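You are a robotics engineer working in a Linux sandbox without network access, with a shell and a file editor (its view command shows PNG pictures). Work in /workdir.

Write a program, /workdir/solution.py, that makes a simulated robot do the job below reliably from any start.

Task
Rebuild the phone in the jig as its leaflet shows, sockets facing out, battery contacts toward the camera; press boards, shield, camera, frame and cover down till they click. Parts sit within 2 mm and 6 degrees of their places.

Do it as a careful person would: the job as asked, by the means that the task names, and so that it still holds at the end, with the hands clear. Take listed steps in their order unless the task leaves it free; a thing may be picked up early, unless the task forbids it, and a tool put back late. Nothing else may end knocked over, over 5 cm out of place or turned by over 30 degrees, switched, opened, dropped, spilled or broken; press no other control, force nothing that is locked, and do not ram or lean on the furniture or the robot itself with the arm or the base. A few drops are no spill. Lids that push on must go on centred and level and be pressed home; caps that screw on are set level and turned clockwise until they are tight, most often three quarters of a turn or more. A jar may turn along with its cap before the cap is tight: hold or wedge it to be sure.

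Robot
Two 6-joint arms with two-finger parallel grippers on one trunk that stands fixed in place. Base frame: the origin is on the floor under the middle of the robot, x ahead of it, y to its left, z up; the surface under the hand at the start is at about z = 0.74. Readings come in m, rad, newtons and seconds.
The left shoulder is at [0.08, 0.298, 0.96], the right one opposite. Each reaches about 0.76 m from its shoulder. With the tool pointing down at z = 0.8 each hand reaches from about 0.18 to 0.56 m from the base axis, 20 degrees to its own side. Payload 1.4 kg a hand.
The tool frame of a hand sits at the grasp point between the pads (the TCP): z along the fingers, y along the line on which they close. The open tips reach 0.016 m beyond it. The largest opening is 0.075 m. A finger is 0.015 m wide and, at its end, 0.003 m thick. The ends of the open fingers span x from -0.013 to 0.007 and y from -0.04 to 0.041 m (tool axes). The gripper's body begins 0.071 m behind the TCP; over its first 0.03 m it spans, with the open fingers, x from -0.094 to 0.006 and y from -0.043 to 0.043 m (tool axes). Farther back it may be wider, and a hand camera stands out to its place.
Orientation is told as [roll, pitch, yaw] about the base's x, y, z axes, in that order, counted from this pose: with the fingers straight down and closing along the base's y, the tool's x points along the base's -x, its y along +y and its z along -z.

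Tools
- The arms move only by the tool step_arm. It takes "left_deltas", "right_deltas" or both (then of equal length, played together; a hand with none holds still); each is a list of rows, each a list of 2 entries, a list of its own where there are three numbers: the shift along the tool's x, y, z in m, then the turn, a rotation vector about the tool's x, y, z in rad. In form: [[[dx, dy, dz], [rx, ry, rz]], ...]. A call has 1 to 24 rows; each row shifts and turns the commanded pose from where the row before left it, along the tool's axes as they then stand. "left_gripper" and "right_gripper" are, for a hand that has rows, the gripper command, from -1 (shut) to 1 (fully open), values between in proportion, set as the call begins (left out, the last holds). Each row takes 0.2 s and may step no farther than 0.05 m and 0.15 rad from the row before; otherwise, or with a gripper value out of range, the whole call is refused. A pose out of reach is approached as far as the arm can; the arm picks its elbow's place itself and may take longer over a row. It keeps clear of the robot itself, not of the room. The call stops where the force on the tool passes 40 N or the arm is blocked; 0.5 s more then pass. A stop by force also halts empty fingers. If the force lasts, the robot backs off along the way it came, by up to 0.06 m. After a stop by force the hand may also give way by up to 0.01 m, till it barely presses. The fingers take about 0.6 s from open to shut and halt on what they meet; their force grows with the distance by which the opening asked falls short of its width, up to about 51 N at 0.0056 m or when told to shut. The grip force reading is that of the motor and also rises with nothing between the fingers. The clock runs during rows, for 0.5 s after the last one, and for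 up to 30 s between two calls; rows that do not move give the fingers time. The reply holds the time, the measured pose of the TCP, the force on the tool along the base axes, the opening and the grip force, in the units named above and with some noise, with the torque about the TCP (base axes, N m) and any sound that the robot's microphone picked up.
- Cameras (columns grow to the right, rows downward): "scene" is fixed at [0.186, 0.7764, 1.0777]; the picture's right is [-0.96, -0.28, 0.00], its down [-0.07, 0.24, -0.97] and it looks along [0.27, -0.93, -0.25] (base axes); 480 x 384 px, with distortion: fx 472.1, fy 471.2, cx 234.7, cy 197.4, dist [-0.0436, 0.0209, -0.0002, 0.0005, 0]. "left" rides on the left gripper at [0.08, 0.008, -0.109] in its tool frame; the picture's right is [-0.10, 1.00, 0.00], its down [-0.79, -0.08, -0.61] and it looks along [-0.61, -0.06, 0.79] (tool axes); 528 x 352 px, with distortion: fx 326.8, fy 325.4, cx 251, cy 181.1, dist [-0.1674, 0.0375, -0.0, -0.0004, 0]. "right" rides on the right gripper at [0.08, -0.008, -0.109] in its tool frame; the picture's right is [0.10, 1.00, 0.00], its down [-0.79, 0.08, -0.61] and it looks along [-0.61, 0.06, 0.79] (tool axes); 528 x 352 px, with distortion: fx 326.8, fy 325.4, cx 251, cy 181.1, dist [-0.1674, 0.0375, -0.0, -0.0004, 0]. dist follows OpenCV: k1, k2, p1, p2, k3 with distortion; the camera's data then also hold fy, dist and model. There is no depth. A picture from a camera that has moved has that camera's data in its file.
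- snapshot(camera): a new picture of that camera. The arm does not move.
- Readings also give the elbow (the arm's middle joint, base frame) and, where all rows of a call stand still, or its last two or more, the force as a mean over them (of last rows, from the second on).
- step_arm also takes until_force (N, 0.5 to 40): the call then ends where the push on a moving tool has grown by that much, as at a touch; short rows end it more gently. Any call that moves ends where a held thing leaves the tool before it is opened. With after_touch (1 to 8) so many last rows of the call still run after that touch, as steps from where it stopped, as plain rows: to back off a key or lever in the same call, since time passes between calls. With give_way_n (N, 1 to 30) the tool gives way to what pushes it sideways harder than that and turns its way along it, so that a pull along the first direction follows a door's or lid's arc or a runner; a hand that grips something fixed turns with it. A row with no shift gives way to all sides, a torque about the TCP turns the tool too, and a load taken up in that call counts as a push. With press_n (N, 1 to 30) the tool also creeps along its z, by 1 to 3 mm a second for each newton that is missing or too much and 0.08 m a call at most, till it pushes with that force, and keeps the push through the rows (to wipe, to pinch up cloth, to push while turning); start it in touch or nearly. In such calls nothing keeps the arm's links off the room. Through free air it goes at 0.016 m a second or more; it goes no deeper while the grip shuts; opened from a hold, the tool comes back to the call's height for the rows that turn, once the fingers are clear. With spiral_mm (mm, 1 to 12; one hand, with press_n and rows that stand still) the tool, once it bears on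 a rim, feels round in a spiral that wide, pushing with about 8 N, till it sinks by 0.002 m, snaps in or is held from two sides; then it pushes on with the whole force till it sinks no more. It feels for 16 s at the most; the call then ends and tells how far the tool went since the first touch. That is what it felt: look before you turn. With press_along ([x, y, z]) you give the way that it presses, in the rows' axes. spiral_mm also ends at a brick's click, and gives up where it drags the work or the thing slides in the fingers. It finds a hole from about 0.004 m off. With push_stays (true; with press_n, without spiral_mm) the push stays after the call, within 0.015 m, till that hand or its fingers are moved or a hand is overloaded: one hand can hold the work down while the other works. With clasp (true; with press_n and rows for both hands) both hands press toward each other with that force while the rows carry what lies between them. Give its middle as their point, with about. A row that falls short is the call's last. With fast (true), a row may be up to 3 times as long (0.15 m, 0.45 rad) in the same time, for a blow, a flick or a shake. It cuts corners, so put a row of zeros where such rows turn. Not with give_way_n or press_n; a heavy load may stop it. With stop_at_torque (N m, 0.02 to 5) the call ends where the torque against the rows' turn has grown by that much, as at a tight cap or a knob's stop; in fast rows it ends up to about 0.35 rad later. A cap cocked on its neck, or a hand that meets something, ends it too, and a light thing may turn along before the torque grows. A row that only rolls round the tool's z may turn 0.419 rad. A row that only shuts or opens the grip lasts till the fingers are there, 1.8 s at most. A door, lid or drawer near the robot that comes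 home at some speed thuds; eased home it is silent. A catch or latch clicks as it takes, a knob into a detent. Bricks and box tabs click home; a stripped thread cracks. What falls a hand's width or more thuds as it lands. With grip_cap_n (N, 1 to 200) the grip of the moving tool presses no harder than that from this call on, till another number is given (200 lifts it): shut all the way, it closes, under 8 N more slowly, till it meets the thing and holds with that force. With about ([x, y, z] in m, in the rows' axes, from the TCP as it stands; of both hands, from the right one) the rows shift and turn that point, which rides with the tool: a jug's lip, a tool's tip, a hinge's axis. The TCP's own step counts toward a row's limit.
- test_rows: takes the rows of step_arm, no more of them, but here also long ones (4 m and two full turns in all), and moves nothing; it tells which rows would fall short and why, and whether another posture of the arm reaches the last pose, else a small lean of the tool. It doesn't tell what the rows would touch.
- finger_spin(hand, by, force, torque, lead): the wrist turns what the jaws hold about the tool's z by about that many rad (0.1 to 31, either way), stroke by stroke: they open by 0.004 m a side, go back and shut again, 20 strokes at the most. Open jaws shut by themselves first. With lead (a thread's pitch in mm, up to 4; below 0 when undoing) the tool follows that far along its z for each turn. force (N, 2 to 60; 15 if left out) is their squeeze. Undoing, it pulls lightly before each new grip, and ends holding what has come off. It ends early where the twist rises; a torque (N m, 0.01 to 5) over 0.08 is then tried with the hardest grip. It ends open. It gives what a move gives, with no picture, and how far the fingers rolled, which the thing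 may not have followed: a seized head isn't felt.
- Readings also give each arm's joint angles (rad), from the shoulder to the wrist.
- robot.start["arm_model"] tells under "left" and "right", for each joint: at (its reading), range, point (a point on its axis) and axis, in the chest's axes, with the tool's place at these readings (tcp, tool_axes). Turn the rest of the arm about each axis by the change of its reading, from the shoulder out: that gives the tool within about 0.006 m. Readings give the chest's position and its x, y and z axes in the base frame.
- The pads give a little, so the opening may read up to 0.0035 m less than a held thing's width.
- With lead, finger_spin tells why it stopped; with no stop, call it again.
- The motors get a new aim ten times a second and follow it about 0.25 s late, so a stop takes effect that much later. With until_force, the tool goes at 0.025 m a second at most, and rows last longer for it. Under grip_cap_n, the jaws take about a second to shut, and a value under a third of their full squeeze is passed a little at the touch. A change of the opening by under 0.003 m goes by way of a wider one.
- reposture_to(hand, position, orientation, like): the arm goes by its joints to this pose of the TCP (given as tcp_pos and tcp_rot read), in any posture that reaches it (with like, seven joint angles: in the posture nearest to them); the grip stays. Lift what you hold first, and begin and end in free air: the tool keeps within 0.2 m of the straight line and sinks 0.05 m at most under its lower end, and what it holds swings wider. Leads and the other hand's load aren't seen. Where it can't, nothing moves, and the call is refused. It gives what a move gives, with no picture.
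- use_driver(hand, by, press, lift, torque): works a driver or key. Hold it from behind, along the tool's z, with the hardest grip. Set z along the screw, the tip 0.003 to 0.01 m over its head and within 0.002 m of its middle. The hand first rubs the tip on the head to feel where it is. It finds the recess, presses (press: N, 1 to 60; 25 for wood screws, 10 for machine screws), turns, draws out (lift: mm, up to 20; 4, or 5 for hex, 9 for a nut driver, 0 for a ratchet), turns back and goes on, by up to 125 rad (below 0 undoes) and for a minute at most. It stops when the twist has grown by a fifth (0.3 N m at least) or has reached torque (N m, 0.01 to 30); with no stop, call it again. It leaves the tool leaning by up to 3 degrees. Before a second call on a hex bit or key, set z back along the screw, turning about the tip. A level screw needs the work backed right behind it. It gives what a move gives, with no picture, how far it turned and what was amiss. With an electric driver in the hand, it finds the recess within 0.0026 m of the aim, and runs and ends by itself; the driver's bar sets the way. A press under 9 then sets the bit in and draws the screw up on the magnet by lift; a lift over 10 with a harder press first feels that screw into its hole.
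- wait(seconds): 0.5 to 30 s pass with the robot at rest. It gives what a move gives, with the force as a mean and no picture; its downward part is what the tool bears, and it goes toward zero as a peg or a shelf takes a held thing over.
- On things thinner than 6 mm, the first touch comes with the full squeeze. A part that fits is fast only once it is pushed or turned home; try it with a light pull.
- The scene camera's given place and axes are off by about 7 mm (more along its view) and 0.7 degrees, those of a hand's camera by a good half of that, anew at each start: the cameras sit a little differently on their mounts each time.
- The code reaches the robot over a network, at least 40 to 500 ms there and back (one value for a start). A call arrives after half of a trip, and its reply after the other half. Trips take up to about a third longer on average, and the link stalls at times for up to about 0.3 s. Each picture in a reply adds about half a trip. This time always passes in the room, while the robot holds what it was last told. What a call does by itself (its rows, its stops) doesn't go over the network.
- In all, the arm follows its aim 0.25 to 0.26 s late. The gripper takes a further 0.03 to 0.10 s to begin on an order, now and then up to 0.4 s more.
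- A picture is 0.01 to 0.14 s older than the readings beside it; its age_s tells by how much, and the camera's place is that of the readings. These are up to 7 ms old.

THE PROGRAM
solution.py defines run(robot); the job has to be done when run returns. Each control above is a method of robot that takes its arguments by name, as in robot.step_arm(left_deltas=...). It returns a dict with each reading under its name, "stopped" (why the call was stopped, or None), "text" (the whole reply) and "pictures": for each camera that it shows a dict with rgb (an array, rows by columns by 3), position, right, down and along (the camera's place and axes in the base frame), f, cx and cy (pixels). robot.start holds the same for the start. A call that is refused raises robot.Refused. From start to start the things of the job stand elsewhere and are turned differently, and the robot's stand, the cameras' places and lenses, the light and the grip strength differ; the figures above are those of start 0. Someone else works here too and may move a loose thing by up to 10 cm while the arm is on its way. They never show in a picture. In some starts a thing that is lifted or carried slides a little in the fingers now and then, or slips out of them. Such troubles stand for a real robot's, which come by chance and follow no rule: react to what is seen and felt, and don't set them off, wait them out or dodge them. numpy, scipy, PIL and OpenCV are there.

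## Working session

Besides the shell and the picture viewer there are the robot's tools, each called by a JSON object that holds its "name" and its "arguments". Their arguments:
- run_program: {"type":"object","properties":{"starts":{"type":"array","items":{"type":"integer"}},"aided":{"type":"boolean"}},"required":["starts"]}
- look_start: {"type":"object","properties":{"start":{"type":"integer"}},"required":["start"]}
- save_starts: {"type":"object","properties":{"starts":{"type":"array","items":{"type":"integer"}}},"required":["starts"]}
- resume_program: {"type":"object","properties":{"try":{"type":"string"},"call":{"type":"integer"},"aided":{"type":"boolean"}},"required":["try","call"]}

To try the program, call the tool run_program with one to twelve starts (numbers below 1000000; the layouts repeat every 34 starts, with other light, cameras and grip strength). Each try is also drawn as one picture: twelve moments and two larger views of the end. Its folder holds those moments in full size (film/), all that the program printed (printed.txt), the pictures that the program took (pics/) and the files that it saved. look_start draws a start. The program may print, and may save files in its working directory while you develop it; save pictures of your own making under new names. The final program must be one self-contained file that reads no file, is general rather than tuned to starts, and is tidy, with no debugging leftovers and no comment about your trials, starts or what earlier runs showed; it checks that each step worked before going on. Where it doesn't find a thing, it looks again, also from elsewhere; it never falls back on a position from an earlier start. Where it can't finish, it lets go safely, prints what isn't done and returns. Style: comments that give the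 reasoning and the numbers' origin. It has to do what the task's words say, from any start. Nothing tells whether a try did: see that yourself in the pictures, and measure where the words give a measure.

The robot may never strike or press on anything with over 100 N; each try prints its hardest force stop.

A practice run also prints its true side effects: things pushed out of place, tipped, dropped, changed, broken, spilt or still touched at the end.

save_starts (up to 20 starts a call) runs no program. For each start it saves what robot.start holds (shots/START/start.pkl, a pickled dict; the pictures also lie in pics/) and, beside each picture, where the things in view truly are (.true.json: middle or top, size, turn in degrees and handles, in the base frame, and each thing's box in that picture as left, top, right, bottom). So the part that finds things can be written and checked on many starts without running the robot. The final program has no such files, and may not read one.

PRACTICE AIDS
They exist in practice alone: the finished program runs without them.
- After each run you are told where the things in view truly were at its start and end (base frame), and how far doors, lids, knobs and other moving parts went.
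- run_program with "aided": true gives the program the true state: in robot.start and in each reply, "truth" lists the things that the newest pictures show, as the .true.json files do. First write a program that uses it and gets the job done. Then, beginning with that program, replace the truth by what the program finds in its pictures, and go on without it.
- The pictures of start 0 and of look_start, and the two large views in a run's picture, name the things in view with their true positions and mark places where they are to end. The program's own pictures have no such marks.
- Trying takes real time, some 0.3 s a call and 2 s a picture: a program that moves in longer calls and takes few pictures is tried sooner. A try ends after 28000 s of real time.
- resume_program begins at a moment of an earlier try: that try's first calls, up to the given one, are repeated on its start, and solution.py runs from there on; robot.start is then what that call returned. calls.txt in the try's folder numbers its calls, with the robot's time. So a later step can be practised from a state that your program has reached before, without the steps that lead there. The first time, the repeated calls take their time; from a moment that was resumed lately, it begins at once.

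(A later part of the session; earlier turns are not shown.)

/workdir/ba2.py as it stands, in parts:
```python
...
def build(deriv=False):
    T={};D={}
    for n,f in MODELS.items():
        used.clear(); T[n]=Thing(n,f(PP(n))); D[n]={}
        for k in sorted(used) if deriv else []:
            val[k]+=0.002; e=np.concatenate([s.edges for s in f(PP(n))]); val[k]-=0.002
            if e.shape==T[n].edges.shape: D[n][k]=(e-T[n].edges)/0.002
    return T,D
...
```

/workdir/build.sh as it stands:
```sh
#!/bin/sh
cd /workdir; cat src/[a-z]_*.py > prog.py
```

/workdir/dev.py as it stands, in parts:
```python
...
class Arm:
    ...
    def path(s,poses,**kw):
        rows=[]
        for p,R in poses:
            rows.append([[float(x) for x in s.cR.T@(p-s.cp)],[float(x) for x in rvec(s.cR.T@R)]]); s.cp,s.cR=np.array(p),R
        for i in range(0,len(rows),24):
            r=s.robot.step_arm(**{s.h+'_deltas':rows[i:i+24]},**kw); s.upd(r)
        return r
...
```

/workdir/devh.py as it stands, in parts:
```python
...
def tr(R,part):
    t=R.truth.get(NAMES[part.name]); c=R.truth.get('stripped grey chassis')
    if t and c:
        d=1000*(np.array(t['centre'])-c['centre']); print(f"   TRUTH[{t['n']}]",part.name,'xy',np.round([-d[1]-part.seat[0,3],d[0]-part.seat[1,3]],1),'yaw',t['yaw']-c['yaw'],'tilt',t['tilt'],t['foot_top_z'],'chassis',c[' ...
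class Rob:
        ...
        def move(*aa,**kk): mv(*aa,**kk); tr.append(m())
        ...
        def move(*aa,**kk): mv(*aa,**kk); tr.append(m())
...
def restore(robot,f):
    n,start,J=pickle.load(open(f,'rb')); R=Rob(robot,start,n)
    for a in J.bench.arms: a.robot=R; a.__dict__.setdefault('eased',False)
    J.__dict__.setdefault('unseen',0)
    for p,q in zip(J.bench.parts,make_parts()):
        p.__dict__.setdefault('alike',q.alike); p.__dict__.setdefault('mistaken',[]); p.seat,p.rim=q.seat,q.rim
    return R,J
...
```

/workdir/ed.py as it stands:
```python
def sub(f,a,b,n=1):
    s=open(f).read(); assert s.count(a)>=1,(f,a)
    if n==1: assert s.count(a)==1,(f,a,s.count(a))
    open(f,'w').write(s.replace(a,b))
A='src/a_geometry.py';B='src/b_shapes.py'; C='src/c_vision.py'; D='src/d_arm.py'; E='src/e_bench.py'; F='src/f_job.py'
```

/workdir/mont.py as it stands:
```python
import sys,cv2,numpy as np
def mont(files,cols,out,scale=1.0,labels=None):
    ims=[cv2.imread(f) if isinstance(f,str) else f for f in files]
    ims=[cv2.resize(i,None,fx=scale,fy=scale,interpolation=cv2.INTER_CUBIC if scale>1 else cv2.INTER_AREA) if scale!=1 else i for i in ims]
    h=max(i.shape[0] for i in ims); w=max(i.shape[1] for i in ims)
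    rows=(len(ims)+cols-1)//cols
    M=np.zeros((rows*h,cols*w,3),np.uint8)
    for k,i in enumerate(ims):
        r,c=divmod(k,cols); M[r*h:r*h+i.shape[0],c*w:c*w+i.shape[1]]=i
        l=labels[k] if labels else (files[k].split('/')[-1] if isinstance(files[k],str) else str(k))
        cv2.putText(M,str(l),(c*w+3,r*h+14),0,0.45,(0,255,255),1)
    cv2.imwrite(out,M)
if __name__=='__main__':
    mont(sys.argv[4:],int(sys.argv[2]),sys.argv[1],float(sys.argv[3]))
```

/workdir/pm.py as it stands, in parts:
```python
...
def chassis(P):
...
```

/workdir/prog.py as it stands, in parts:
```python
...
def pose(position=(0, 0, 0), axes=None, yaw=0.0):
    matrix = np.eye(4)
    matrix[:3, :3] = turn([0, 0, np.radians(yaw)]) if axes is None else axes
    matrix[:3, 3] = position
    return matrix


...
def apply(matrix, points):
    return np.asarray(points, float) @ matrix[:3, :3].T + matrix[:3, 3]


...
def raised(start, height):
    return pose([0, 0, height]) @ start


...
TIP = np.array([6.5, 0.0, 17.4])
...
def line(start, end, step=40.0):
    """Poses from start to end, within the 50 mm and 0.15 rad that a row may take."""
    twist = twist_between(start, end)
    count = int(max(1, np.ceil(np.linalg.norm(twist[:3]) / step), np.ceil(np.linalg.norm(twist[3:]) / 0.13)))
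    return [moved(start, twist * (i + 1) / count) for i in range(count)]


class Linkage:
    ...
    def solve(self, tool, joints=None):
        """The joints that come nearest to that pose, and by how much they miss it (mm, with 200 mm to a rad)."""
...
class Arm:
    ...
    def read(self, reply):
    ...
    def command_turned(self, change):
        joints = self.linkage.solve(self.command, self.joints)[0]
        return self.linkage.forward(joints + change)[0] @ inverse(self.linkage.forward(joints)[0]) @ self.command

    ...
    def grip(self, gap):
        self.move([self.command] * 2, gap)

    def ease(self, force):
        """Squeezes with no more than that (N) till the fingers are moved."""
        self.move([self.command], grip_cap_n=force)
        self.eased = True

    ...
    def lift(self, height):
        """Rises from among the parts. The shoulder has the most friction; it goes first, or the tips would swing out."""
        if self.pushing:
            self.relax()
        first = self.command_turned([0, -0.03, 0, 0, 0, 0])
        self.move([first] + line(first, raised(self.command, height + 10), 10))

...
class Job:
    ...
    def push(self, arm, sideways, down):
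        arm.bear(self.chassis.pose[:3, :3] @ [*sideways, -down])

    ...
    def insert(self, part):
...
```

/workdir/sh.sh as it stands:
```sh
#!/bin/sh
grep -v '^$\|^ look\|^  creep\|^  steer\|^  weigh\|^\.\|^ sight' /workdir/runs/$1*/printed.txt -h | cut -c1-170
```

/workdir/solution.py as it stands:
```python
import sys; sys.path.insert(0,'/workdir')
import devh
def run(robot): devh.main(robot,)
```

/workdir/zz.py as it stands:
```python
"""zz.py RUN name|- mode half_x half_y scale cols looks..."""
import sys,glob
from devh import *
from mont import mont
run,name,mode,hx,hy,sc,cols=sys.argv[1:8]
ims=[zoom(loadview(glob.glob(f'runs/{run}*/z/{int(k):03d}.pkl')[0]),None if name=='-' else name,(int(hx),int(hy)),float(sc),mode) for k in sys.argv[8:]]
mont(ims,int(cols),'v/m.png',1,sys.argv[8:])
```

```bash
cd /workdir; grep -h "TRUTH.*buzzer\|INSPECT.*buzzer\|^TAMP" runs/0{2,3,4}*/printed.txt | cut -c1-120 | head -120; cat bz.py | head -30
```

```text
INSPECT[245] buzzer [-0.1  0.5  0.1 -0.1  0.4 -0.8] sd [0.2 0.3 0.3 0.9 0.9 7.6] False
   TRUTH[245] buzzer xy [-0.1 -0.5] yaw -6.0 tilt 7 [0.767, 0.774] chassis [0.523, -0.002, 0.767] -90.0
INSPECT[96] buzzer [ 0.2  0.1  0.5 -4.8  2.5 -0.4] sd [0.2 0.2 0.2 0.8 0.8 1. ] False 0
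   TRUTH[96] buzzer xy [-0.1  0.5] yaw 14.0 tilt 7 [0.767, 0.773] chassis [0.523, 0.048, 0.767] -90.0
INSPECT[132] buzzer [ 0.1 -0.1  0.7 -5.1  2.4 -0.4] sd [0.2 0.2 0.2 0.8 0.8 1. ] False 0
   TRUTH[132] buzzer xy [-0.1 -0.5] yaw 14.0 tilt 6 [0.767, 0.773] chassis [0.523, 0.048, 0.767] -90.0
INSPECT[207] buzzer [ 0.3  0.1  0.5 -4.4 -1.3 -0.1] sd [0.2 0.2 0.2 0.8 0.8 1. ] False 0
   TRUTH[207] buzzer xy [-0.1  0.5] yaw 11.0 tilt 7 [0.767, 0.773] chassis [0.523, 0.048, 0.767] -90.0
INSPECT[241] buzzer [ 0.2  0.1  0.5 -4.6 -1.1 -0.2] sd [0.2 0.2 0.2 0.8 0.9 1. ] False 0
   TRUTH[241] buzzer xy [-0.1 -0.5] yaw 10.0 tilt 7 [0.767, 0.773] chassis [0.523, 0.048, 0.767] -90.0
INSPECT[315] buzzer [-1.2 -0.4  0.8 -7.1  8.   0.3] sd [0.3 0.3 0.2 1.1 1.5 4.8] False 1
   TRUTH[315] buzzer xy [-2.1 -0.5] yaw -2.0 tilt 18 [0.767, 0.776] chassis [0.523, 0.048, 0.767] -90.0
INSPECT[347] buzzer [-1.6  0.4  0.9 -1.7 10.4  0.3] sd [0.2 0.3 0.2 1.1 1.4 4.8] False 1
   TRUTH[347] buzzer xy [-2.1 -0.5] yaw -8.0 tilt 17 [0.767, 0.775] chassis [0.523, 0.048, 0.767] -90.0
   TRUTH[426] buzzer xy [-0.1  0.5] yaw -13.0 tilt 8 [0.767, 0.773] chassis [0.523, 0.048, 0.767] -90.0
INSPECT[461] buzzer [ 0.2 -0.   0.7 -6.1  1.7 -0.1] sd [0.2 0.2 0.1 0.8 0.8 1. ] False 1
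   TRUTH[461] buzzer xy [-0.1 -0.5] yaw -12.0 tilt 7 [0.767, 0.773] chassis [0.523, 0.048, 0.767] -90.0
INSPECT[484] buzzer [ 1.2 -2.6 -0.3 -5.5  1.7 -0.1] sd [0.2 0.3 0.2 0.9 0.9 1. ] False 1
   TRUTH[484] buzzer xy [-1.1 -4.5] yaw 18.0 tilt 8 [0.768, 0.775] chassis [0.523, 0.048, 0.767] -90.0
   TRUTH[48] buzzer xy [-0.1  0.5] yaw 1.0 tilt 1 [0.769, 0.774] chassis [0.523, 0.048, 0.767] -90.0
   TRUTH[54] buzzer xy [-0.1  0.5] yaw 1.0 tilt 1 [0.768, 0.773] chassis [0.523, 0.048, 0.767] -90.0
   TRUTH[60] buzzer xy [-0.1  0.5] yaw 0.0 tilt 1 [0.768, 0.773] chassis [0.523, 0.048, 0.767] -90.0
   TRUTH[66] buzzer xy [-0.1  0.5] yaw 0.0 tilt 1 [0.768, 0.773] chassis [0.523, 0.048, 0.767] -90.0
   TRUTH[72] buzzer xy [-0.1  0.5] yaw 1.0 tilt 1 [0.768, 0.773] chassis [0.523, 0.048, 0.767] -90.0
   TRUTH[78] buzzer xy [-0.1  0.5] yaw 1.0 tilt 1 [0.768, 0.773] chassis [0.523, 0.048, 0.767] -90.0
   TRUTH[84] buzzer xy [-0.1  0.5] yaw 1.0 tilt 1 [0.768, 0.773] chassis [0.523, 0.048, 0.767] -90.0
   TRUTH[90] buzzer xy [-0.1  0.5] yaw 1.0 tilt 1 [0.768, 0.773] chassis [0.523, 0.048, 0.767] -90.0
   TRUTH[96] buzzer xy [-0.1  0.5] yaw 1.0 tilt 1 [0.768, 0.773] chassis [0.523, 0.048, 0.767] -90.0
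   TRUTH[97] buzzer xy [-0.1  0.5] yaw 1.0 tilt 1 [0.768, 0.773] chassis [0.523, 0.048, 0.767] -90.0
INSPECT[104] buzzer [ 0.2  0.2  0.9  1.5 -0.1 -0.3] sd [0.2 0.2 0.2 0.8 0.9 1. ] False 0
   TRUTH[104] buzzer xy [-0.1  0.5] yaw 1.0 tilt 1 [0.768, 0.773] chassis [0.523, 0.048, 0.767] -90.0
INSPECT[212] buzzer [ 0.2 -0.3 -0.1  0.3 -0.3  0. ] sd [0.2 0.2 0.1 0.8 0.9 2. ] False 0
   TRUTH[212] buzzer xy [-0.1 -0.5] yaw -2.0 tilt 7 [0.767, 0.773] chassis [0.523, -0.002, 0.767] -90.0
   TRUTH[43] buzzer xy [-0.1 -0.5] yaw 0.0 tilt 2 [0.768, 0.773] chassis [0.523, 0.048, 0.767] -90.0
   TRUTH[45] buzzer xy [-0.1  0.5] yaw 0.0 tilt 2 [0.768, 0.773] chassis [0.523, 0.048, 0.767] -90.0
   TRUTH[47] buzzer xy [-0.1  0.5] yaw 0.0 tilt 2 [0.768, 0.773] chassis [0.523, 0.048, 0.767] -90.0
   TRUTH[49] buzzer xy [-0.1  0.5] yaw 0.0 tilt 2 [0.768, 0.773] chassis [0.523, 0.048, 0.767] -90.0
   TRUTH[51] buzzer xy [-0.1  0.5] yaw 0.0 tilt 2 [0.768, 0.773] chassis [0.523, 0.048, 0.767] -90.0
INSPECT[58] buzzer [-0.4 -0.4  0.3 -0.1  5.9 -0.4] sd [0.2 0.3 0.2 1.2 1.3 4.8] False 0
   TRUTH[58] buzzer xy [-0.1  0.5] yaw 0.0 tilt 6 [0.767, 0.773] chassis [0.523, 0.048, 0.767] -90.0
   TRUTH[76] buzzer xy [-0.1  0.5] yaw -1.0 tilt 6 [0.767, 0.773] chassis [0.523, 0.048, 0.767] -90.0
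   TRUTH[78] buzzer xy [-0.1  0.5] yaw -1.0 tilt 6 [0.767, 0.773] chassis [0.523, 0.048, 0.767] -90.0
   TRUTH[80] buzzer xy [-0.1  0.5] yaw -1.0 tilt 6 [0.767, 0.773] chassis [0.523, 0.048, 0.767] -90.0
   TRUTH[82] buzzer xy [-0.1  0.5] yaw -2.0 tilt 5 [0.767, 0.773] chassis [0.523, 0.048, 0.767] -90.0
   TRUTH[84] buzzer xy [-0.1  0.5] yaw -2.0 tilt 5 [0.767, 0.773] chassis [0.523, 0.048, 0.767] -90.0
INSPECT[90] buzzer [-0.3 -0.4  0.4 -0.7  5.9 -0.1] sd [0.2 0.3 0.2 1.1 1.3 4.8] False 0
   TRUTH[90] buzzer xy [-0.1 -0.5] yaw -1.0 tilt 6 [0.767, 0.773] chassis [0.523, 0.048, 0.767] -90.0
   TRUTH[134] buzzer xy [-0.1  0.5] yaw 0.0 tilt 1 [0.768, 0.773] chassis [0.523, 0.048, 0.767] -90.0
INSPECT[141] buzzer [-0.8 -0.8  0.2 -6.3  6.9 -0.2] sd [0.2 0.3 0.2 0.8 0.8 1. ] False 0
   TRUTH[141] buzzer xy [-0.1 -0.5] yaw -20.0 tilt 12 [0.767, 0.774] chassis [0.523, 0.048, 0.767] -90.0
   TRUTH[178] buzzer xy [0.9 0.5] yaw -22.0 tilt 8 [0.767, 0.773] chassis [0.523, 0.048, 0.767] -90.0
   TRUTH[180] buzzer xy [0.9 0.5] yaw -22.0 tilt 8 [0.767, 0.773] chassis [0.523, 0.048, 0.767] -90.0
INSPECT[186] buzzer [ 2.  -0.1  0.5 -0.8 -5.8  0. ] sd [0.2 0.3 0.2 1.2 1.5 5. ] False 0
   TRUTH[186] buzzer xy [2.9 0.5] yaw -49.0 tilt 18 [0.767, 0.776] chassis [0.523, 0.048, 0.767] -90.0
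   TRUTH[203] buzzer xy [-0.1  0.5] yaw -53.0 tilt 1 [0.768, 0.773] chassis [0.523, 0.048, 0.767] -90.0
   TRUTH[205] buzzer xy [-0.1  0.5] yaw -54.0 tilt 14 [0.767, 0.775] chassis [0.523, 0.048, 0.767] -90.0
INSPECT[211] buzzer [-0.6  0.1  0.4  3.4  5.4  0. ] sd [0.2 0.2 0.2 1.2 1.3 4.8] False 0
   TRUTH[211] buzzer xy [-1.1  0.5] yaw -58.0 tilt 10 [0.767, 0.774] chassis [0.523, 0.048, 0.767] -90.0
   TRUTH[33] buzzer xy [-0.1 -0.5] yaw 1.0 tilt 2 [0.768, 0.773] chassis [0.523, 0.048, 0.767] -90.0
INSPECT[40] buzzer [ 0.1  0.1  0.  -0.3  0.   0. ] sd [0.2 0.2 0.1 0.8 0.9 2. ] False 0
   TRUTH[40] buzzer xy [-0.1  0.5] yaw 0.0 tilt 2 [0.768, 0.773] chassis [0.523, 0.048, 0.767] -90.0
   TRUTH[56] buzzer xy [-0.1  0.5] yaw 0.0 tilt 2 [0.768, 0.773] chassis [0.523, 0.048, 0.767] -90.0
   TRUTH[62] buzzer xy [-0.1  0.5] yaw 0.0 tilt 2 [0.768, 0.773] chassis [0.523, 0.048, 0.767] -90.0
   TRUTH[68] buzzer xy [-0.1  0.5] yaw 0.0 tilt 2 [0.768, 0.773] chassis [0.523, 0.048, 0.767] -90.0
   TRUTH[74] buzzer xy [-0.1  0.5] yaw 3.0 tilt 7 [0.767, 0.773] chassis [0.523, 0.048, 0.767] -90.0
   TRUTH[80] buzzer xy [-0.1  0.5] yaw 2.0 tilt 7 [0.767, 0.773] chassis [0.523, 0.048, 0.767] -90.0
   TRUTH[82] buzzer xy [-0.1  0.5] yaw 2.0 tilt 7 [0.767, 0.773] chassis [0.523, 0.048, 0.767] -90.0
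   TRUTH[84] buzzer xy [-0.1  0.5] yaw 2.0 tilt 7 [0.767, 0.773] chassis [0.523, 0.048, 0.767] -90.0
   TRUTH[87] buzzer xy [-0.1  0.5] yaw 2.0 tilt 7 [0.767, 0.773] chassis [0.523, 0.048, 0.767] -90.0
   TRUTH[89] buzzer xy [-0.1  0.5] yaw 2.0 tilt 7 [0.767, 0.773] chassis [0.523, 0.048, 0.767] -90.0
   TRUTH[89] buzzer xy [-0.1  0.5] yaw 2.0 tilt 7 [0.767, 0.773] chassis [0.523, 0.048, 0.767] -90.0
   TRUTH[95] buzzer xy [-0.1  0.5] yaw 14.0 tilt 8 [0.767, 0.774] chassis [0.523, 0.048, 0.767] -90.0
   TRUTH[97] buzzer xy [-0.1  0.5] yaw 14.0 tilt 8 [0.767, 0.774] chassis [0.523, 0.048, 0.767] -90.0
   TRUTH[99] buzzer xy [-0.1 -1.5] yaw 15.0 tilt 13 [0.767, 0.775] chassis [0.523, 0.048, 0.767] -90.0
   TRUTH[101] buzzer xy [-0.1 -5.5] yaw 22.0 tilt 8 [0.768, 0.775] chassis [0.523, 0.048, 0.767] -90.0
   TRUTH[104] buzzer xy [ 0.9 -4.5] yaw 22.0 tilt 8 [0.768, 0.775] chassis [0.523, 0.048, 0.767] -90.0
   TRUTH[106] buzzer xy [ 0.9 -4.5] yaw 22.0 tilt 8 [0.768, 0.775] chassis [0.523, 0.048, 0.767] -90.0
INSPECT[474] buzzer [ 0.1  0.1 -0.1  6.3 -0.  -0. ] sd [0.2 0.3 0.2 0.7 0.7 0.8] False 0
   TRUTH[474] buzzer xy [-0.1  0.5] yaw -5.0 tilt 7 [0.767, 0.773] chassis [0.573, -0.052, 0.767] -90.0
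TAMP[499]
   TRUTH[499] buzzer xy [-0.1  0.5] yaw -5.0 tilt 7 [0.767, 0.773] chassis [0.573, -0.052, 0.767] -90.0
TAMPED[499]
   TRUTH[538] buzzer xy [-0.1  0.5] yaw -6.0 tilt 7 [0.767, 0.773] chassis [0.573, -0.052, 0.767] -90.0
   TRUTH[575] buzzer xy [-0.1  0.5] yaw -6.0 tilt 7 [0.767, 0.773] chassis [0.573, -0.052, 0.767] -90.0
   TRUTH[629] buzzer xy [-0.1  0.5] yaw -7.0 tilt 7 [0.767, 0.773] chassis [0.573, -0.052, 0.767] -90.0
   TRUTH[709] buzzer xy [-0.1 -0.5] yaw -8.0 tilt 4 [0.768, 0.773] chassis [0.573, -0.052, 0.767] -90.0
INSPECT[264] buzzer [-0.3  0.2  0.2  4.5  4.6 -0. ] sd [0.2 0.2 0.2 0.6 0.6 0.8] False 0
   TRUTH[264] buzzer xy [-0.1  0.3] yaw 0.0 tilt 4 [0.768, 0.773] chassis [0.573, -0.052, 0.767] -90.0
TAMP[278]
   TRUTH[278] buzzer xy [-0.1  0.3] yaw 0.0 tilt 4 [0.768, 0.773] chassis [0.573, -0.052, 0.767] -90.0
TAMPED[318]
INSPECT[322] buzzer [-0.4 -0.8 -0.2  0.2 -0.1  0. ] sd [0.3 0.4 0.1 0.9 0.9 2. ] False 0
   TRUTH[322] buzzer xy [-0.1  0.3] yaw 0.0 tilt 0 [0.767, 0.772] chassis [0.573, -0.052, 0.767] -90.0
   TRUTH[355] buzzer xy [-0.1  0.3] yaw 0.0 tilt 0 [0.767, 0.772] chassis [0.573, -0.052, 0.767] -90.0
   TRUTH[399] buzzer xy [-0.1  0.3] yaw 0.0 tilt 0 [0.767, 0.772] chassis [0.573, -0.052, 0.767] -90.0
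   TRUTH[465] buzzer xy [-0.1  0.3] yaw 0.0 tilt 0 [0.767, 0.772] chassis [0.573, -0.052, 0.767] -90.0
   TRUTH[552] buzzer xy [-0.1 -0.7] yaw -1.0 tilt 0 [0.767, 0.772] chassis [0.573, -0.052, 0.767] -90.0
   TRUTH[689] buzzer xy [-0.1 -0.7] yaw 0.0 tilt 0 [0.767, 0.772] chassis [0.573, -0.052, 0.767] -90.0
   TRUTH[788] buzzer xy [-0.1 -0.7] yaw 0.0 tilt 0 [0.767, 0.772] chassis [0.573, -0.052, 0.767] -90.0
   TRUTH[543] buzzer xy [-0.1 -0.7] yaw 0.0 tilt 0 [0.767, 0.772] chassis [0.573, -0.052, 0.767] -90.0
INSPECT[361] buzzer [-0.3 -0.1  0.2 -4.7  4.4  0. ] sd [0.2 0.3 0.1 0.6 0.6 0.8] False 0
   TRUTH[361] buzzer xy [-0.1 -0.7] yaw -2.0 tilt 5 [0.768, 0.773] chassis [0.573, -0.052, 0.767] -90.0
TAMP[374]
   TRUTH[362] buzzer xy [-0.1 -0.7] yaw -2.0 tilt 5 [0.768, 0.773] chassis [0.573, -0.052, 0.767] -90.0
TAMPED[394]
INSPECT[398] buzzer [-0.2 -0.5 -0.2  0.1  6.3 -0. ] sd [0.2 0.3 0.2 0.6 0.7 0.8] False 0
   TRUTH[398] buzzer xy [-0.1  0.3] yaw -1.0 tilt 0 [0.767, 0.772] chassis [0.573, -0.052, 0.767] -90.0
TAMP[398]
   TRUTH[398] buzzer xy [-0.1  0.3] yaw -1.0 tilt 0 [0.767, 0.772] chassis [0.573, -0.052, 0.767] -90.0
TAMPED[440]
INSPECT[444] buzzer [-0.2 -0.2  0.1 -6.7  0.   0. ] sd [0.2 0.3 0.1 0.6 0.7 0.8] False 0
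   TRUTH[444] buzzer xy [-0.1 -0.7] yaw -2.0 tilt 10 [0.767, 0.774] chassis [0.573, -0.052, 0.767] -90.0
TAMP[444]
   TRUTH[444] buzzer xy [-0.1 -0.7] yaw -2.0 tilt 10 [0.767, 0.774] chassis [0.573, -0.052, 0.767] -90.0
TAMPED[515]
INSPECT[519] buzzer [-0.2 -0.1 -0.1  4.4  4.5  0. ] sd [0.2 0.3 0.2 0.6 0.7 0.8] False 0
   TRUTH[519] buzzer xy [-0.1 -0.7] yaw -3.0 tilt 1 [0.767, 0.772] chassis [0.573, -0.052, 0.767] -90.0
   TRUTH[589] buzzer xy [-0.1 -0.7] yaw -4.0 tilt 0 [0.767, 0.772] chassis [0.573, -0.052, 0.767] -90.0
   TRUTH[628] buzzer xy [-0.1  0.3] yaw -10.0 tilt 0 [0.767, 0.772] chassis [0.573, -0.052, 0.767] -90.0
   TRUTH[705] buzzer xy [-0.1 -0.7] yaw 0.0 tilt 0 [0.767, 0.772] chassis [0.573, -0.052, 0.767] -90.0
from ba2 import *
from mont import mont
V=pickle.load(open('V2.pkl','rb')); T,_=build(); seats=allseats(V)
class W: pass
def bz(r,k,pt,half,sc,mode='pdr',name='chassis',gain=1.5):
    v=min((v for v in V if v['run']==r),key=lambda v:abs(int(v['f'][-7:-4])-k))
    w=W(); w.picture=pic(v); pl,_=placed(v,T,seats); w.placed=pl+[v['fingers']]; w.traced=pl; w.picture.rgb*=gain
    ch=[at for t,at in pl if t.name.startswith(name)][0]; print(v['f'],apply(inverse(ch),[0,0,0]).round(),round(v['q'],2))
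    return zoom(w,apply(ch,pt),half,sc,mode)
if __name__=='__main__': mont(eval(sys.argv[1]),int(sys.argv[2]) if len(sys.argv)>2 else 1,'v/m.png',1)
```

```bash
cd /workdir; grep -n "" runs/043_start38/printed.txt | sed -n '/^[0-9]*:hover\[92/,/^[0-9]*:===== buzzer/p' | grep -v "^[0-9]*: look\|creep\|weigh" | cut -c1-250; grep -h -B6 -A1 "heard: pop" runs/039*/printed.txt | cut -c1-250; ls runs/043_start38 | head -30
```

```text
59:hover[92]  edge [ 0.3 -0.1  4.7  1.   1.5  1.1] F [-5.9 -3.7  0.6] tips [ 0.1 -2.2  1.1] 19.5
61:.look[98]  edge [-0.1  0.1  2.1 -2.3  1.9  1. ] F [-2.7 -0.7  1.8] tips [ 0.  -2.2  1.4] 19.5
62:  steer[98] (0.3 -0.1 4.7|3.6 -5.9 0.6) (0.2 -0.3 4.8|1.9 -3.6 0.8) (0.2 0.2 4.2|0.7 -1.2 0.8) (0.1 0.0 3.8|1.0 -3.5 0.8) (-0.3 0.3 2.7|0.2 0.4 0.9) (-0.2 0.2 2.4|0.7 -2.7 1.8)
64:.look[104]  edge [ 0.3  1.2  0.9 -2.5  1.4  0.9] F [-2.  -1.6  1.8] tips [ 0.  -2.   1.4] 19.5
65:  steer[104] (-0.1 0.1 2.1|0.7 -2.7 1.8) (-0.5 0.4 2.4|-0.4 0.6 0.3) (0.5 0.0 1.1|4.9 -6.7 0.8) (-0.1 0.9 0.6|2.5 -3.8 1.0) (-0.3 1.6 1.0|0.7 -0.5 1.2) (0.8 1.6 0.8|1.6 -2.0 1.8)
67:.look[110]  edge [ 0.2 -0.   1.2 -2.   0.5  0.2] F [ 1.3 -0.3  1.6] tips [ 0.  -1.8  1.4] 19.5
68:  steer[110] (0.3 1.2 0.9|1.6 -2.0 1.8) (-0.0 1.0 1.1|0.8 -0.4 0.6) (-0.5 0.8 1.1|0.0 0.2 1.1) (-0.2 0.6 1.0|1.4 -0.4 0.4) (-0.1 0.5 1.0|0.7 -0.7 0.6) (-0.3 0.1 0.8|0.3 1.3 1.6)
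69:rubbed[110]  edge [ 0.2 -0.   1.2 -2.   0.5  0.2] F [ 1.3 -0.3  1.6] tips [ 0.  -1.8  1.4] 19.5
70:   [111] t=148.1  ['heard: snap']
71:.push[111] [0 0] 1.5 edge [-0.2  0.3 -0.2 -1.7  0.7  0.4] F [ 1.2 -0.3  3.2] tips [ 0.  -1.8  1.4] 19.5
72:   [112] t=149.3  ['heard: pop, pop']
85:INSPECT[118] shield [-0.6 -0.5  1.   1.1  0.4  1.5] sd [0.2 0.2 0.2 0.5 0.6 0.6] True 2
86:   TRUTH[118] shield xy [-1.  -0.6] yaw 1.0 tilt 0 [0.771, 0.774] chassis [0.573, -0.052, 0.767] -90.0
87:The shield has clicked in 1.3 mm and 1.9 degrees off its place.
88:Something has popped; pressing the logic board again.
89:TOUCH[118] logic board
93:   [130] t=171.1  ['heard: snap']
97:.push[139] [0 0] 3 [0.1 1.3 6.2]
98:Something has popped; pressing the shield again.
99:TOUCH[141] shield
106:.push[155] [0 0] 3 [-2.6 -0.7  2.7]
107:.push[156] [0 0] 5 [-1.   0.2  4.5]
108:.push[157] [0 0] 8 [2.6 1.5 7.9]
109:.push[158] [0 0] 11 [-0.9 -1.  12. ]
110:===== camera
111:.ck 160 t=203.5 real=242
112:pick[160] camera right 0 35
133:picked[227] tip [-0.1  0.5  1.9] rot [-0.9 -0.1  0.2] 10.9
134:.ck 227 t=260.0 real=296
136:.look[229]  edge [ 3.1  4.7 52.3  0.7  0.1 -0.4] F [-1.7 -1.7  0.1] tips [-0.   0.5  1.9] 10.9
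139:.look[233]  edge [-1.1 -2.1  9.  -0.6 -0.   0.5] F [0.8 0.3 0.4] tips [-0.   0.5  1.9] 10.9
142:.look[238]  edge [ 0.1 -0.4  3.  -0.5 -0.3 -0.2] F [-3.5 -2.   0.1] tips [-0.1  0.5  2. ] 10.9
143:hover[238]  edge [ 0.1 -0.4  3.  -0.5 -0.3 -0.2] F [-3.5 -2.   0.1] tips [-0.1  0.5  2. ] 10.9
145:.look[244]  edge [-0.1 -0.1  1.9 -0.6 -0.4 -0.1] F [-1.3  0.6  2.2] tips [-0.1  0.4  2. ] 10.9
146:  steer[244] (0.1 -0.4 3.0|2.0 -3.5 0.1) (-0.3 0.1 2.7|-1.3 3.5 0.3) (-0.3 0.2 2.3|0.1 -0.6 0.8) (-0.3 -0.0 2.2|0.9 -1.3 2.3) (-0.3 -0.0 2.2|0.8 -1.0 1.0) (-0.3 0.5 1.6|-0.6 -1.3 2.2)
147:   [245] t=276.8  ['heard: snap']
148:  steer[245] (-0.1 -0.1 1.9|-0.6 -1.3 2.2) (-0.4 0.0 1.2|0.3 0.8 0.9)
149:rubbed[245]  edge [-0.4  0.   1.2 -0.4 -0.4 -0.1] F [ 0.8 -0.3  0.9] tips [-0.1  0.4  2. ] 10.9
162:INSPECT[252] camera [ 0.1  0.1  0.1  0.  -0.1 -0.8] sd [0.2 0.2 0.1 0.7 0.8 1.4] True 1
163:   TRUTH[252] camera xy [-0.  -0.1] yaw 0.0 tilt 0 [0.767, 0.775] chassis [0.573, -0.052, 0.767] -90.0
164:The camera has clicked in 0.2 mm and 0.8 degrees off its place.
165:Something has popped; pressing the shield again.
166:TOUCH[252] shield
173:.push[273] [0 0] 3 [3.9 1.7 4.2]
174:.push[274] [0 0] 5 [-0.4 -0.8  3.8]
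175:.push[275] [0 0] 8 [-0.2 -0.5  7.5]
176:.push[276] [0 0] 11 [-1.4 -1.2  9.5]
177:Something has popped; pressing the logic board again.
178:TOUCH[278] logic board
185:.push[304] [0 0] 3 [1.2 0.4 4.9]
186:   [305] t=342.9  ['heard: snap']
187:.push[305] [0 0] 5 [0.7 1.  5.4]
188:===== buzzer
 look[88] l 0.4s q0.61 d [-0.2  0.   0.   0.  -0.   0. ] jig0.49 cha0.65 fin0.66 shi0.53
.look[88]  edge [0.1 0.3 0.6 0.1 0.8 0.6] F [ 1.3 -2.9  0.8] tips [ 0.  -0.2  0.6] 19.3
  steer[88] (0.1 0.3 2.2|-1.0 -0.4 0.6) (0.1 0.6 2.0|-0.4 -1.3 1.1) (0.2 0.6 1.0|2.4 1.9 0.9) (-0.1 0.5 0.7|-0.9 -1.7 1.8) (0.1 0.3 0.5|2.9 1.2 0.8)
rubbed[88]  edge [0.1 0.3 0.6 0.1 0.8 0.6] F [ 1.3 -2.9  0.8] tips [ 0.  -0.2  0.6] 19.3
   [89] t=107.5  ['heard: snap']
.push[89] [0 0] 1.5 edge [ 0.   0.1 -0.5  0.   0.7  0.6] F [ 0.9 -1.3  1.7] tips [ 0.  -0.2  0.6] 19.3
   [90] t=108.7  ['heard: pop']
 look[93] l 0.4s q0.66 d [-0.   0.4 -0.8 -0.2  0.2  0.2] jig0.54 cha0.68 shi0.81 fin0.82
--
.look[536]  edge [ 0.  -0.7 -0.5 -5.1 -0.2 -0.1] F [-1.7 -1.5 -0.7] tips [  0.  -27.7  -0.7] 58.0
  steer[536] (0.1 -0.7 -0.5|-0.7 2.7 0.5) (0.1 -0.9 -0.8|-0.9 2.9 -0.2) (-0.1 -0.9 -0.8|2.0 -2.3 0.1) (-0.2 -1.0 -0.7|-1.1 1.3 -0.2) (-0.1 -1.0 -0.8|-0.3 2.2 -0.7) (-0.1 -1.1 -1.7|2.5 -3.4 -0.5) (0.0 -1.2 -1.6|-0.1 0.2 -0.5) (0.1 -1.2 -1.8|1.4 -1.7 -
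 look[544] r 0.4s q0.63 d [ 0.6 -0.2  0.3  0.  -0.1 -0.1] jig0.66 cha0.58 fin0.83 fra0.79
.look[544]  edge [ 0.  -0.6 -0.5 -2.4 -0.1  0. ] F [2.8 2.  2.8] tips [  0.  -27.8  -0.7] 58.0
  steer[544] (0.0 -0.7 -0.5|1.4 -1.7 -0.7) (-0.1 -0.9 -1.0|4.7 -5.8 0.4) (-0.1 -1.0 -1.0|0.4 1.0 0.6) (-0.3 -0.9 -1.6|-1.5 4.4 1.6) (-0.4 -0.9 -1.9|-0.4 0.2 1.5) (-0.3 -1.1 -2.1|-0.9 1.0 1.7) (-0.1 -1.2 -4.0|-1.1 3.1 1.4) (0.0 -1.4 -4.9|-1.9 2.9 2.8)
hooked[544]  edge [ 0.  -0.6 -0.5 -2.4 -0.1  0. ] F [2.8 2.  2.8] tips [  0.  -27.8  -0.7] 58.0
   [545] t=592.6  ['heard: pop']
.push[545] [0 0] 1.5 edge [-0.1 -1.  -2.7 -2.6 -0.1  0.1] F [-3.2 -2.7  2.4] tips [  0.  -27.8  -0.7] 58.0
calls.txt
ck_160.pkl
ck_19.pkl
ck_227.pkl
ck_307.pkl
ck_334.pkl
ck_361.pkl
ck_374.pkl
ck_38.pkl
ck_556.pkl
ck_589.pkl
ck_6.pkl
ck_601.pkl
ck_628.pkl
ck_649.pkl
ck_65.pkl
ck_705.pkl
ck_720.pkl
ck_788.pkl
ck_827.pkl
ck_857.pkl
ck_869.pkl
film
film.png
pics
printed.txt
solution.py
z
```

```bash
cd /workdir; grep -H "heard:.*pop" runs/*/printed.txt | cut -c1-150; python3 zz.py 043_start38 - pd 60 45 5 2 110 | tail -1
```

```text
runs/014_start0/printed.txt:   [200] stopped=None ['heard: pop']
runs/014_start0/printed.txt:   [248] stopped=None ['heard: pop, pop']
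runs/017_start0/printed.txt:   [403] stopped=None ['heard: pop']
runs/023_start41/printed.txt:   [96] t=116.5  ['heard: pop']
runs/025_start41/printed.txt:   [516] t=543.4  ['heard: pop']
runs/025_start41/printed.txt:   [581] t=596.7  ['heard: pop']
runs/030_start34/printed.txt:   [270] t=271.0  ['heard: pop']
runs/039_start3/printed.txt:   [90] t=108.7  ['heard: pop']
runs/039_start3/printed.txt:   [545] t=592.6  ['heard: pop']
runs/043_start38/printed.txt:   [112] t=149.3  ['heard: pop, pop']
```

```bash
cd /workdir; cat > exp14.py <<'EOF'
from devh import *
def main(robot,ck,steps):
    R,J=restore(robot,ck); arm=J.grasp.arm; arm.read(robot.start); arm.command=arm.tool; arm.sag=np.zeros(6); part=J.grasp.part
    t0=arm.tool.copy(); ch=J.chassis.pose[:3,:3]
    def show(tag):
        d=apply(arm.tool,TIP)-apply(t0,TIP)
        print(tag,'tip',(d@ch).round(2),'F',(arm.force@ch).round(1),'gap',round(arm.gap,1))
    def truth():
        R.snapshot(camera=arm.side)
        for p in J.bench.parts[:2]: tr(R,p)
    show('start')
    for s in steps:
        try:
            if s[0]=='wait': arm.move([arm.command]*s[1])
            if s[0]=='ease': arm.ease(s[1])
            if s[0]=='push': J.push(arm,(0,0),s[1])
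            if s[0]=='open': arm.grip(J.grasp.width+s[1])
            if s[0]=='truth': truth()
            if s[0]=='lift': arm.lift(20)
        except Trouble as e: print(e)
        show(s)
    print('\n'*3000)
EOF
cat > mk14.sh <<'EOF'
#!/bin/sh
cd /workdir; ./build.sh; printf "import sys; sys.path.insert(0,'/workdir')\nimport exp14\ndef run(robot): exp14.main(robot,$1)\n" > solution.py
EOF
chmod +x mk14.sh; ./mk14.sh "'/workdir/runs/043_start38/ck_65.pkl',[('truth',),('wait',5),('truth',),('ease',8),('wait',3),('ease',3),('wait',3),('truth',),('open',0.5),('truth',),('open',3.6),('truth',),('lift',)]"
```

```text
(no output)
```

{"name": "resume_program", "arguments": {"try": "043_start38", "call": 111, "aided": true}}

```text
start 38: the program ran to its end; ended at 161 s after 14 calls; force stops 0; side effects: ph board is still touched; picture: runs/044_start38/film.png
truly, at the start (base frame, m): blue earphone socket middle [0.488, 0.155, 0.756], turned -78.0 degrees; round gold buzzer motor middle [0.508, 0.061, 0.756], turned -78.0 degrees; black ringer speaker middle [0.459, 0.069, 0.756], turned -78.0 degrees; slim black battery middle [0.397, -0.278, 0.757], turned 38.0 degrees; teal logic board middle [0.543, 0.156, 0.756], turned -78.0 degrees; silver shield cover middle [0.575, 0.081, 0.753], turned -78.0 degrees; square camera module middle [0.498, 0.108, 0.758], turned -78.0 degrees; green port board middle [0.446, 0.132, 0.756], turned -78.0 degrees; white middle frame middle [0.449, -0.178, 0.755], turned -52.0 degrees; red back cover middle [0.504, -0.252, 0.755], turned -52.0 degrees; white parts board middle [0.513, 0.103, 0.747], turned -78.0 degrees; grey parts board middle [0.456, -0.231, 0.749], turned -52.0 degrees; cracked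 display middle [0.503, 0.353, 0.756], turned -90.0 degrees; black spares board middle [0.503, 0.353, 0.747], turned -90.0 degrees; stripped grey chassis middle [0.573, -0.052, 0.767], turned -90.0 degrees; red scrap tray middle [0.628, 0.338, 0.75], turned -90.0 degrees
truly, at the end (base frame, m): blue earphone socket middle [0.488, 0.155, 0.756], turned -78.0 degrees; round gold buzzer motor middle [0.508, 0.061, 0.756], turned -78.0 degrees; black ringer speaker middle [0.459, 0.069, 0.756], turned -78.0 degrees; slim black battery middle [0.397, -0.278, 0.757], turned 38.0 degrees; teal logic board middle [0.584, -0.06, 0.772], turned -65.0 degrees; silver shield cover middle [0.592, -0.044, 0.773], turned -66.0 degrees; square camera module middle [0.498, 0.108, 0.758], turned -78.0 degrees; green port board middle [0.446, 0.132, 0.756], turned -78.0 degrees; white middle frame middle [0.449, -0.178, 0.755], turned -52.0 degrees; red back cover middle [0.504, -0.252, 0.755], turned -52.0 degrees; stripped grey chassis middle [0.573, -0.052, 0.767], turned -90.0 degrees; white parts board middle [0.513, 0.103, 0.747], turned -78.0 degrees; grey parts board middle [0.456, -0.231, 0.749], turned -52.0 degrees; phone rebuild leaflet middle [0.828, -0.121, 0.873], turned -80.0 degrees; cracked display middle [0.503, 0.353, 0.756], turned -90.0 degrees; black spares board middle [0.503, 0.353, 0.747], turned -90.0 degrees
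```

```bash
cd /workdir; ./sh.sh 044
```

```text
start tip [0. 0. 0.] F [-0.1  2.   2.6] gap 19.5
   TRUTH[66] logic board xy [-0.   0.2] yaw 0.0 tilt 0 [0.768, 0.773] chassis [0.573, -0.052, 0.767] -90.0
   TRUTH[66] shield xy [ 0.  -0.6] yaw 1.0 tilt 1 [0.77, 0.773] chassis [0.573, -0.052, 0.767] -90.0
('truth',) tip [0. 0. 0.] F [-0.1  2.   2.6] gap 19.5
('wait', 5) tip [0. 0. 0.] F [-0.5  1.3  3.6] gap 19.5
   TRUTH[68] logic board xy [-0.   0.2] yaw 0.0 tilt 0 [0.768, 0.773] chassis [0.573, -0.052, 0.767] -90.0
   TRUTH[68] shield xy [ 0.  -0.6] yaw 1.0 tilt 1 [0.77, 0.773] chassis [0.573, -0.052, 0.767] -90.0
('truth',) tip [0. 0. 0.] F [-0.5  1.3  3.6] gap 19.5
('ease', 8) tip [ 0.54  0.1  -0.1 ] F [ 1.3 -0.6  3.2] gap 20.1
('wait', 3) tip [ 0.49  0.17 -0.1 ] F [ 1.  -1.1  2.7] gap 20.1
('ease', 3) tip [ 0.49  0.17 -0.1 ] F [-0.4  1.3  3.5] gap 20.1
('wait', 3) tip [ 0.41  0.18 -0.09] F [-0.1  1.5  2.5] gap 20.1
   TRUTH[73] logic board xy [-0.   0.2] yaw 0.0 tilt 0 [0.768, 0.773] chassis [0.573, -0.052, 0.767] -90.0
   TRUTH[73] shield xy [ 0.  -0.6] yaw 1.0 tilt 0 [0.77, 0.773] chassis [0.573, -0.052, 0.767] -90.0
('truth',) tip [ 0.41  0.18 -0.09] F [-0.1  1.5  2.5] gap 20.1
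   [74] t=157.1  ['heard: pop, pop']
('open', 0.5) tip [ 1.62 -0.74 -0.23] F [ 0.9 -1.   3.9] gap 21.5
   TRUTH[75] logic board xy [-1.1  1.2] yaw 0.0 tilt 3 [0.768, 0.775] chassis [0.573, -0.052, 0.767] -90.0
   TRUTH[75] shield xy [-2.   0.4] yaw -1.0 tilt 3 [0.77, 0.774] chassis [0.573, -0.052, 0.767] -90.0
('truth',) tip [ 1.62 -0.74 -0.23] F [ 0.9 -1.   3.9] gap 21.5
('open', 3.6) tip [ 1.54 -0.57 -0.12] F [0.2 1.4 2.5] gap 24.1
   TRUTH[77] logic board xy [-0.   0.2] yaw 0.0 tilt 0 [0.77, 0.774] chassis [0.573, -0.052, 0.767] -90.0
   TRUTH[77] shield xy [0.  0.4] yaw 0.0 tilt 0 [0.771, 0.774] chassis [0.573, -0.052, 0.767] -90.0
('truth',) tip [ 1.54 -0.57 -0.12] F [0.2 1.4 2.5] gap 24.1
('lift',) tip [  7.74 -11.76   0.61] F [-1.3  1.3 -0.6] gap 24.4
```

View /workdir/v/m.png

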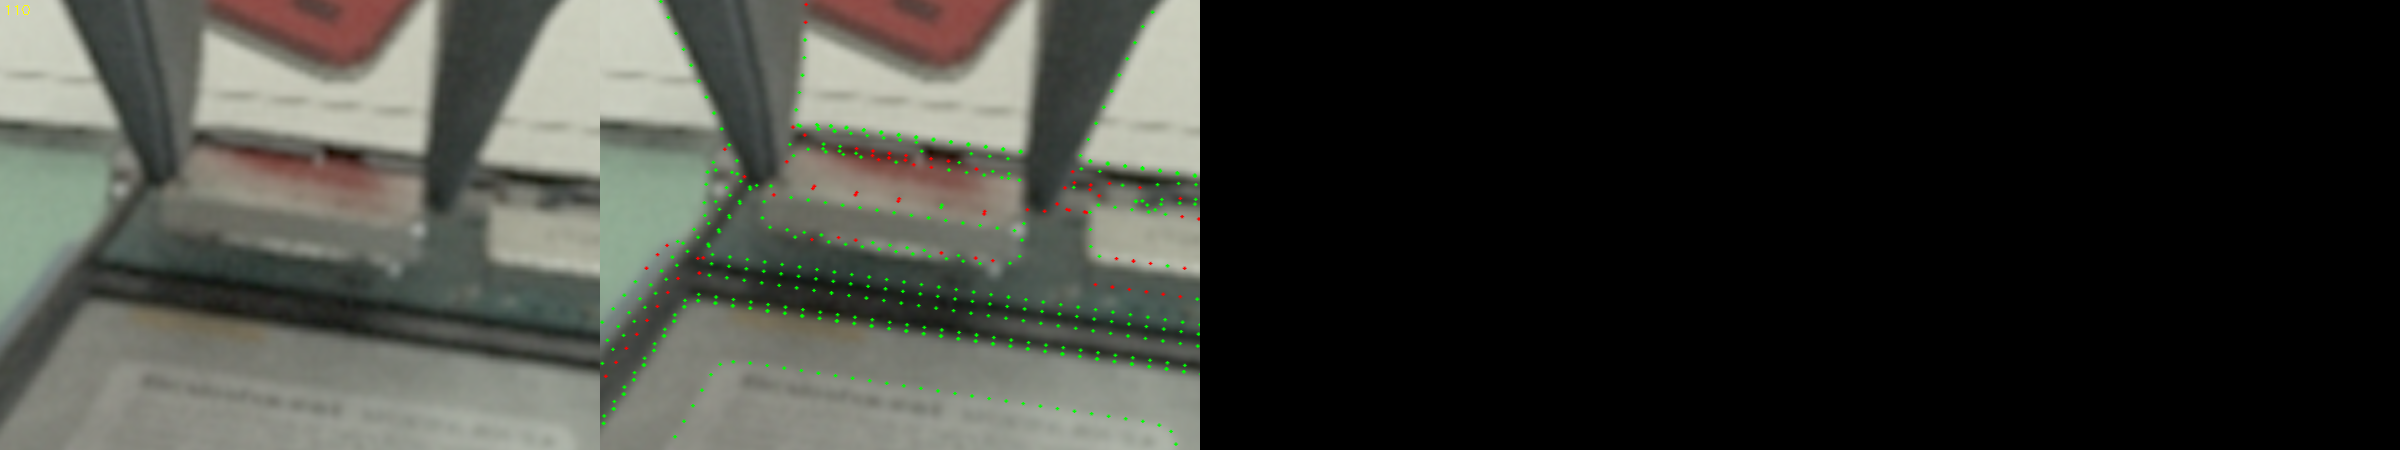

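```bash
cd /workdir; ls runs/044_start38/pics; python3 - <<'EOF'
import cv2,glob,numpy as np
fs=sorted(glob.glob('/workdir/runs/044_start38/pics/*right.png'))
ims=[]
for f in fs[-6:]:
    im=cv2.imread(f); c=im[110:230,190:350][::-1,::-1]; c=(255*(c/255.)**0.6).astype(np.uint8); ims.append(cv2.resize(c,None,fx=4,fy=4,interpolation=cv2.INTER_CUBIC))
print(fs)
while len(ims)%2: ims.append(ims[0]*0)
cv2.imwrite('/workdir/v/m2.png',np.vstack([np.hstack(ims[i:i+2]) for i in range(0,len(ims),2)][-2:]))
EOF
```

```text
134_right.json
134_right.png
136_right.json
136_right.png
142_right.json
142_right.png
144_right.json
144_right.png
146_right.json
146_right.png
['/workdir/runs/044_start38/pics/134_right.png', '/workdir/runs/044_start38/pics/136_right.png', '/workdir/runs/044_start38/pics/142_right.png', '/workdir/runs/044_start38/pics/144_right.png', '/workdir/runs/044_start38/pics/146_right.png']
```

View /workdir/v/m2.png

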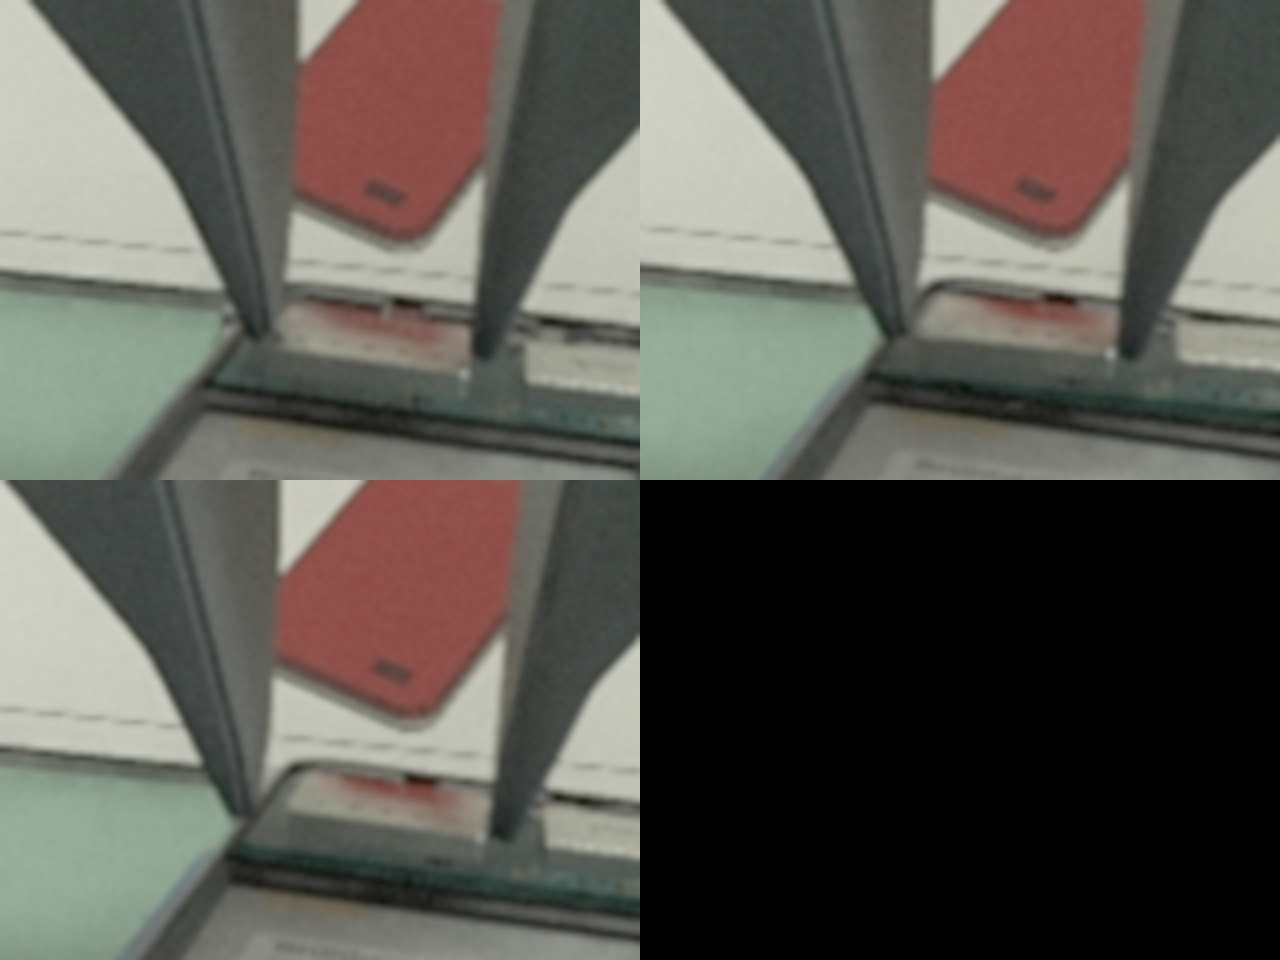

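```bash
cd /workdir; python3 - <<'EOF'
from ed import *
sub('exp14.py',"            if s[0]=='lift': arm.lift(20)\n","""            if s[0]=='lift': arm.lift(20)
            if s[0]=='capopen': arm.eased=False; arm.grip(J.grasp.width+s[1])
            if s[0]=='slowlift':
                first = arm.command_turned([0, -0.03, 0, 0, 0, 0]); j0=arm.joints.copy(); c0=arm.linkage.solve(arm.command,j0)[0]
                for p in [first] + line(first, raised(arm.command, 45), 5):
                    arm.move([p]); show('  row'); print('      cmd',(1000*(arm.linkage.solve(arm.command,j0)[0]-c0)).round(),'q',(1000*(arm.joints-j0)).round())
""")
EOF
./mk14.sh "'/workdir/runs/043_start38/ck_65.pkl',[('ease',3),('wait',3),('capopen',2.6),('truth',),('slowlift',),('truth',)]"
```

```text
(no output)
```

{"name": "resume_program", "arguments": {"try": "043_start38", "call": 111, "aided": true}}

```text
start 38: the program ran to its end; ended at 159 s after 12 calls; force stops 0; side effects: none; picture: runs/045_start38/film.png
truly, at the start (base frame, m): blue earphone socket middle [0.488, 0.155, 0.756], turned -78.0 degrees; round gold buzzer motor middle [0.508, 0.061, 0.756], turned -78.0 degrees; black ringer speaker middle [0.459, 0.069, 0.756], turned -78.0 degrees; slim black battery middle [0.397, -0.278, 0.757], turned 38.0 degrees; teal logic board middle [0.543, 0.156, 0.756], turned -78.0 degrees; silver shield cover middle [0.575, 0.081, 0.753], turned -78.0 degrees; square camera module middle [0.498, 0.108, 0.758], turned -78.0 degrees; green port board middle [0.446, 0.132, 0.756], turned -78.0 degrees; white middle frame middle [0.449, -0.178, 0.755], turned -52.0 degrees; red back cover middle [0.504, -0.252, 0.755], turned -52.0 degrees; white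 parts board middle [0.513, 0.103, 0.747], turned -78.0 degrees; grey parts board middle [0.456, -0.231, 0.749], turned -52.0 degrees; cracked display middle [0.503, 0.353, 0.756], turned -90.0 degrees; black spares board middle [0.503, 0.353, 0.747], turned -90.0 degrees; stripped grey chassis middle [0.573, -0.052, 0.767], turned -90.0 degrees; red scrap tray middle [0.628, 0.338, 0.75], turned -90.0 degrees
truly, at the end (base frame, m): black ringer speaker middle [0.459, 0.069, 0.756], turned -78.0 degrees; slim black battery middle [0.397, -0.278, 0.757], turned 38.0 degrees; teal logic board middle [0.582, -0.052, 0.77], turned -90.0 degrees; silver shield cover middle [0.596, -0.042, 0.771], turned -88.0 degrees; green port board middle [0.446, 0.132, 0.756], turned -78.0 degrees; white middle frame middle [0.449, -0.178, 0.755], turned -52.0 degrees; red back cover middle [0.504, -0.252, 0.755], turned -52.0 degrees; stripped grey chassis middle [0.573, -0.052, 0.767], turned -90.0 degrees; white parts board middle [0.513, 0.103, 0.747], turned -78.0 degrees; grey parts board middle [0.456, -0.231, 0.749], turned -52.0 degrees; phone rebuild leaflet middle [0.828, -0.121, 0.873], turned -80.0 degrees; cracked display middle [0.503, 0.353, 0.756], turned -90.0 degrees; black spares board middle [0.503, 0.353, 0.747], turned -90.0 degrees; red scrap tray middle [0.628, 0.338, 0.75], turned -90.0 degrees; white key mat middle [0.534, 0.488, 0.778], turned -90.0 degrees; orange front cover middle [0.558, 0.488, 0.776], turned -90.0 degrees
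```

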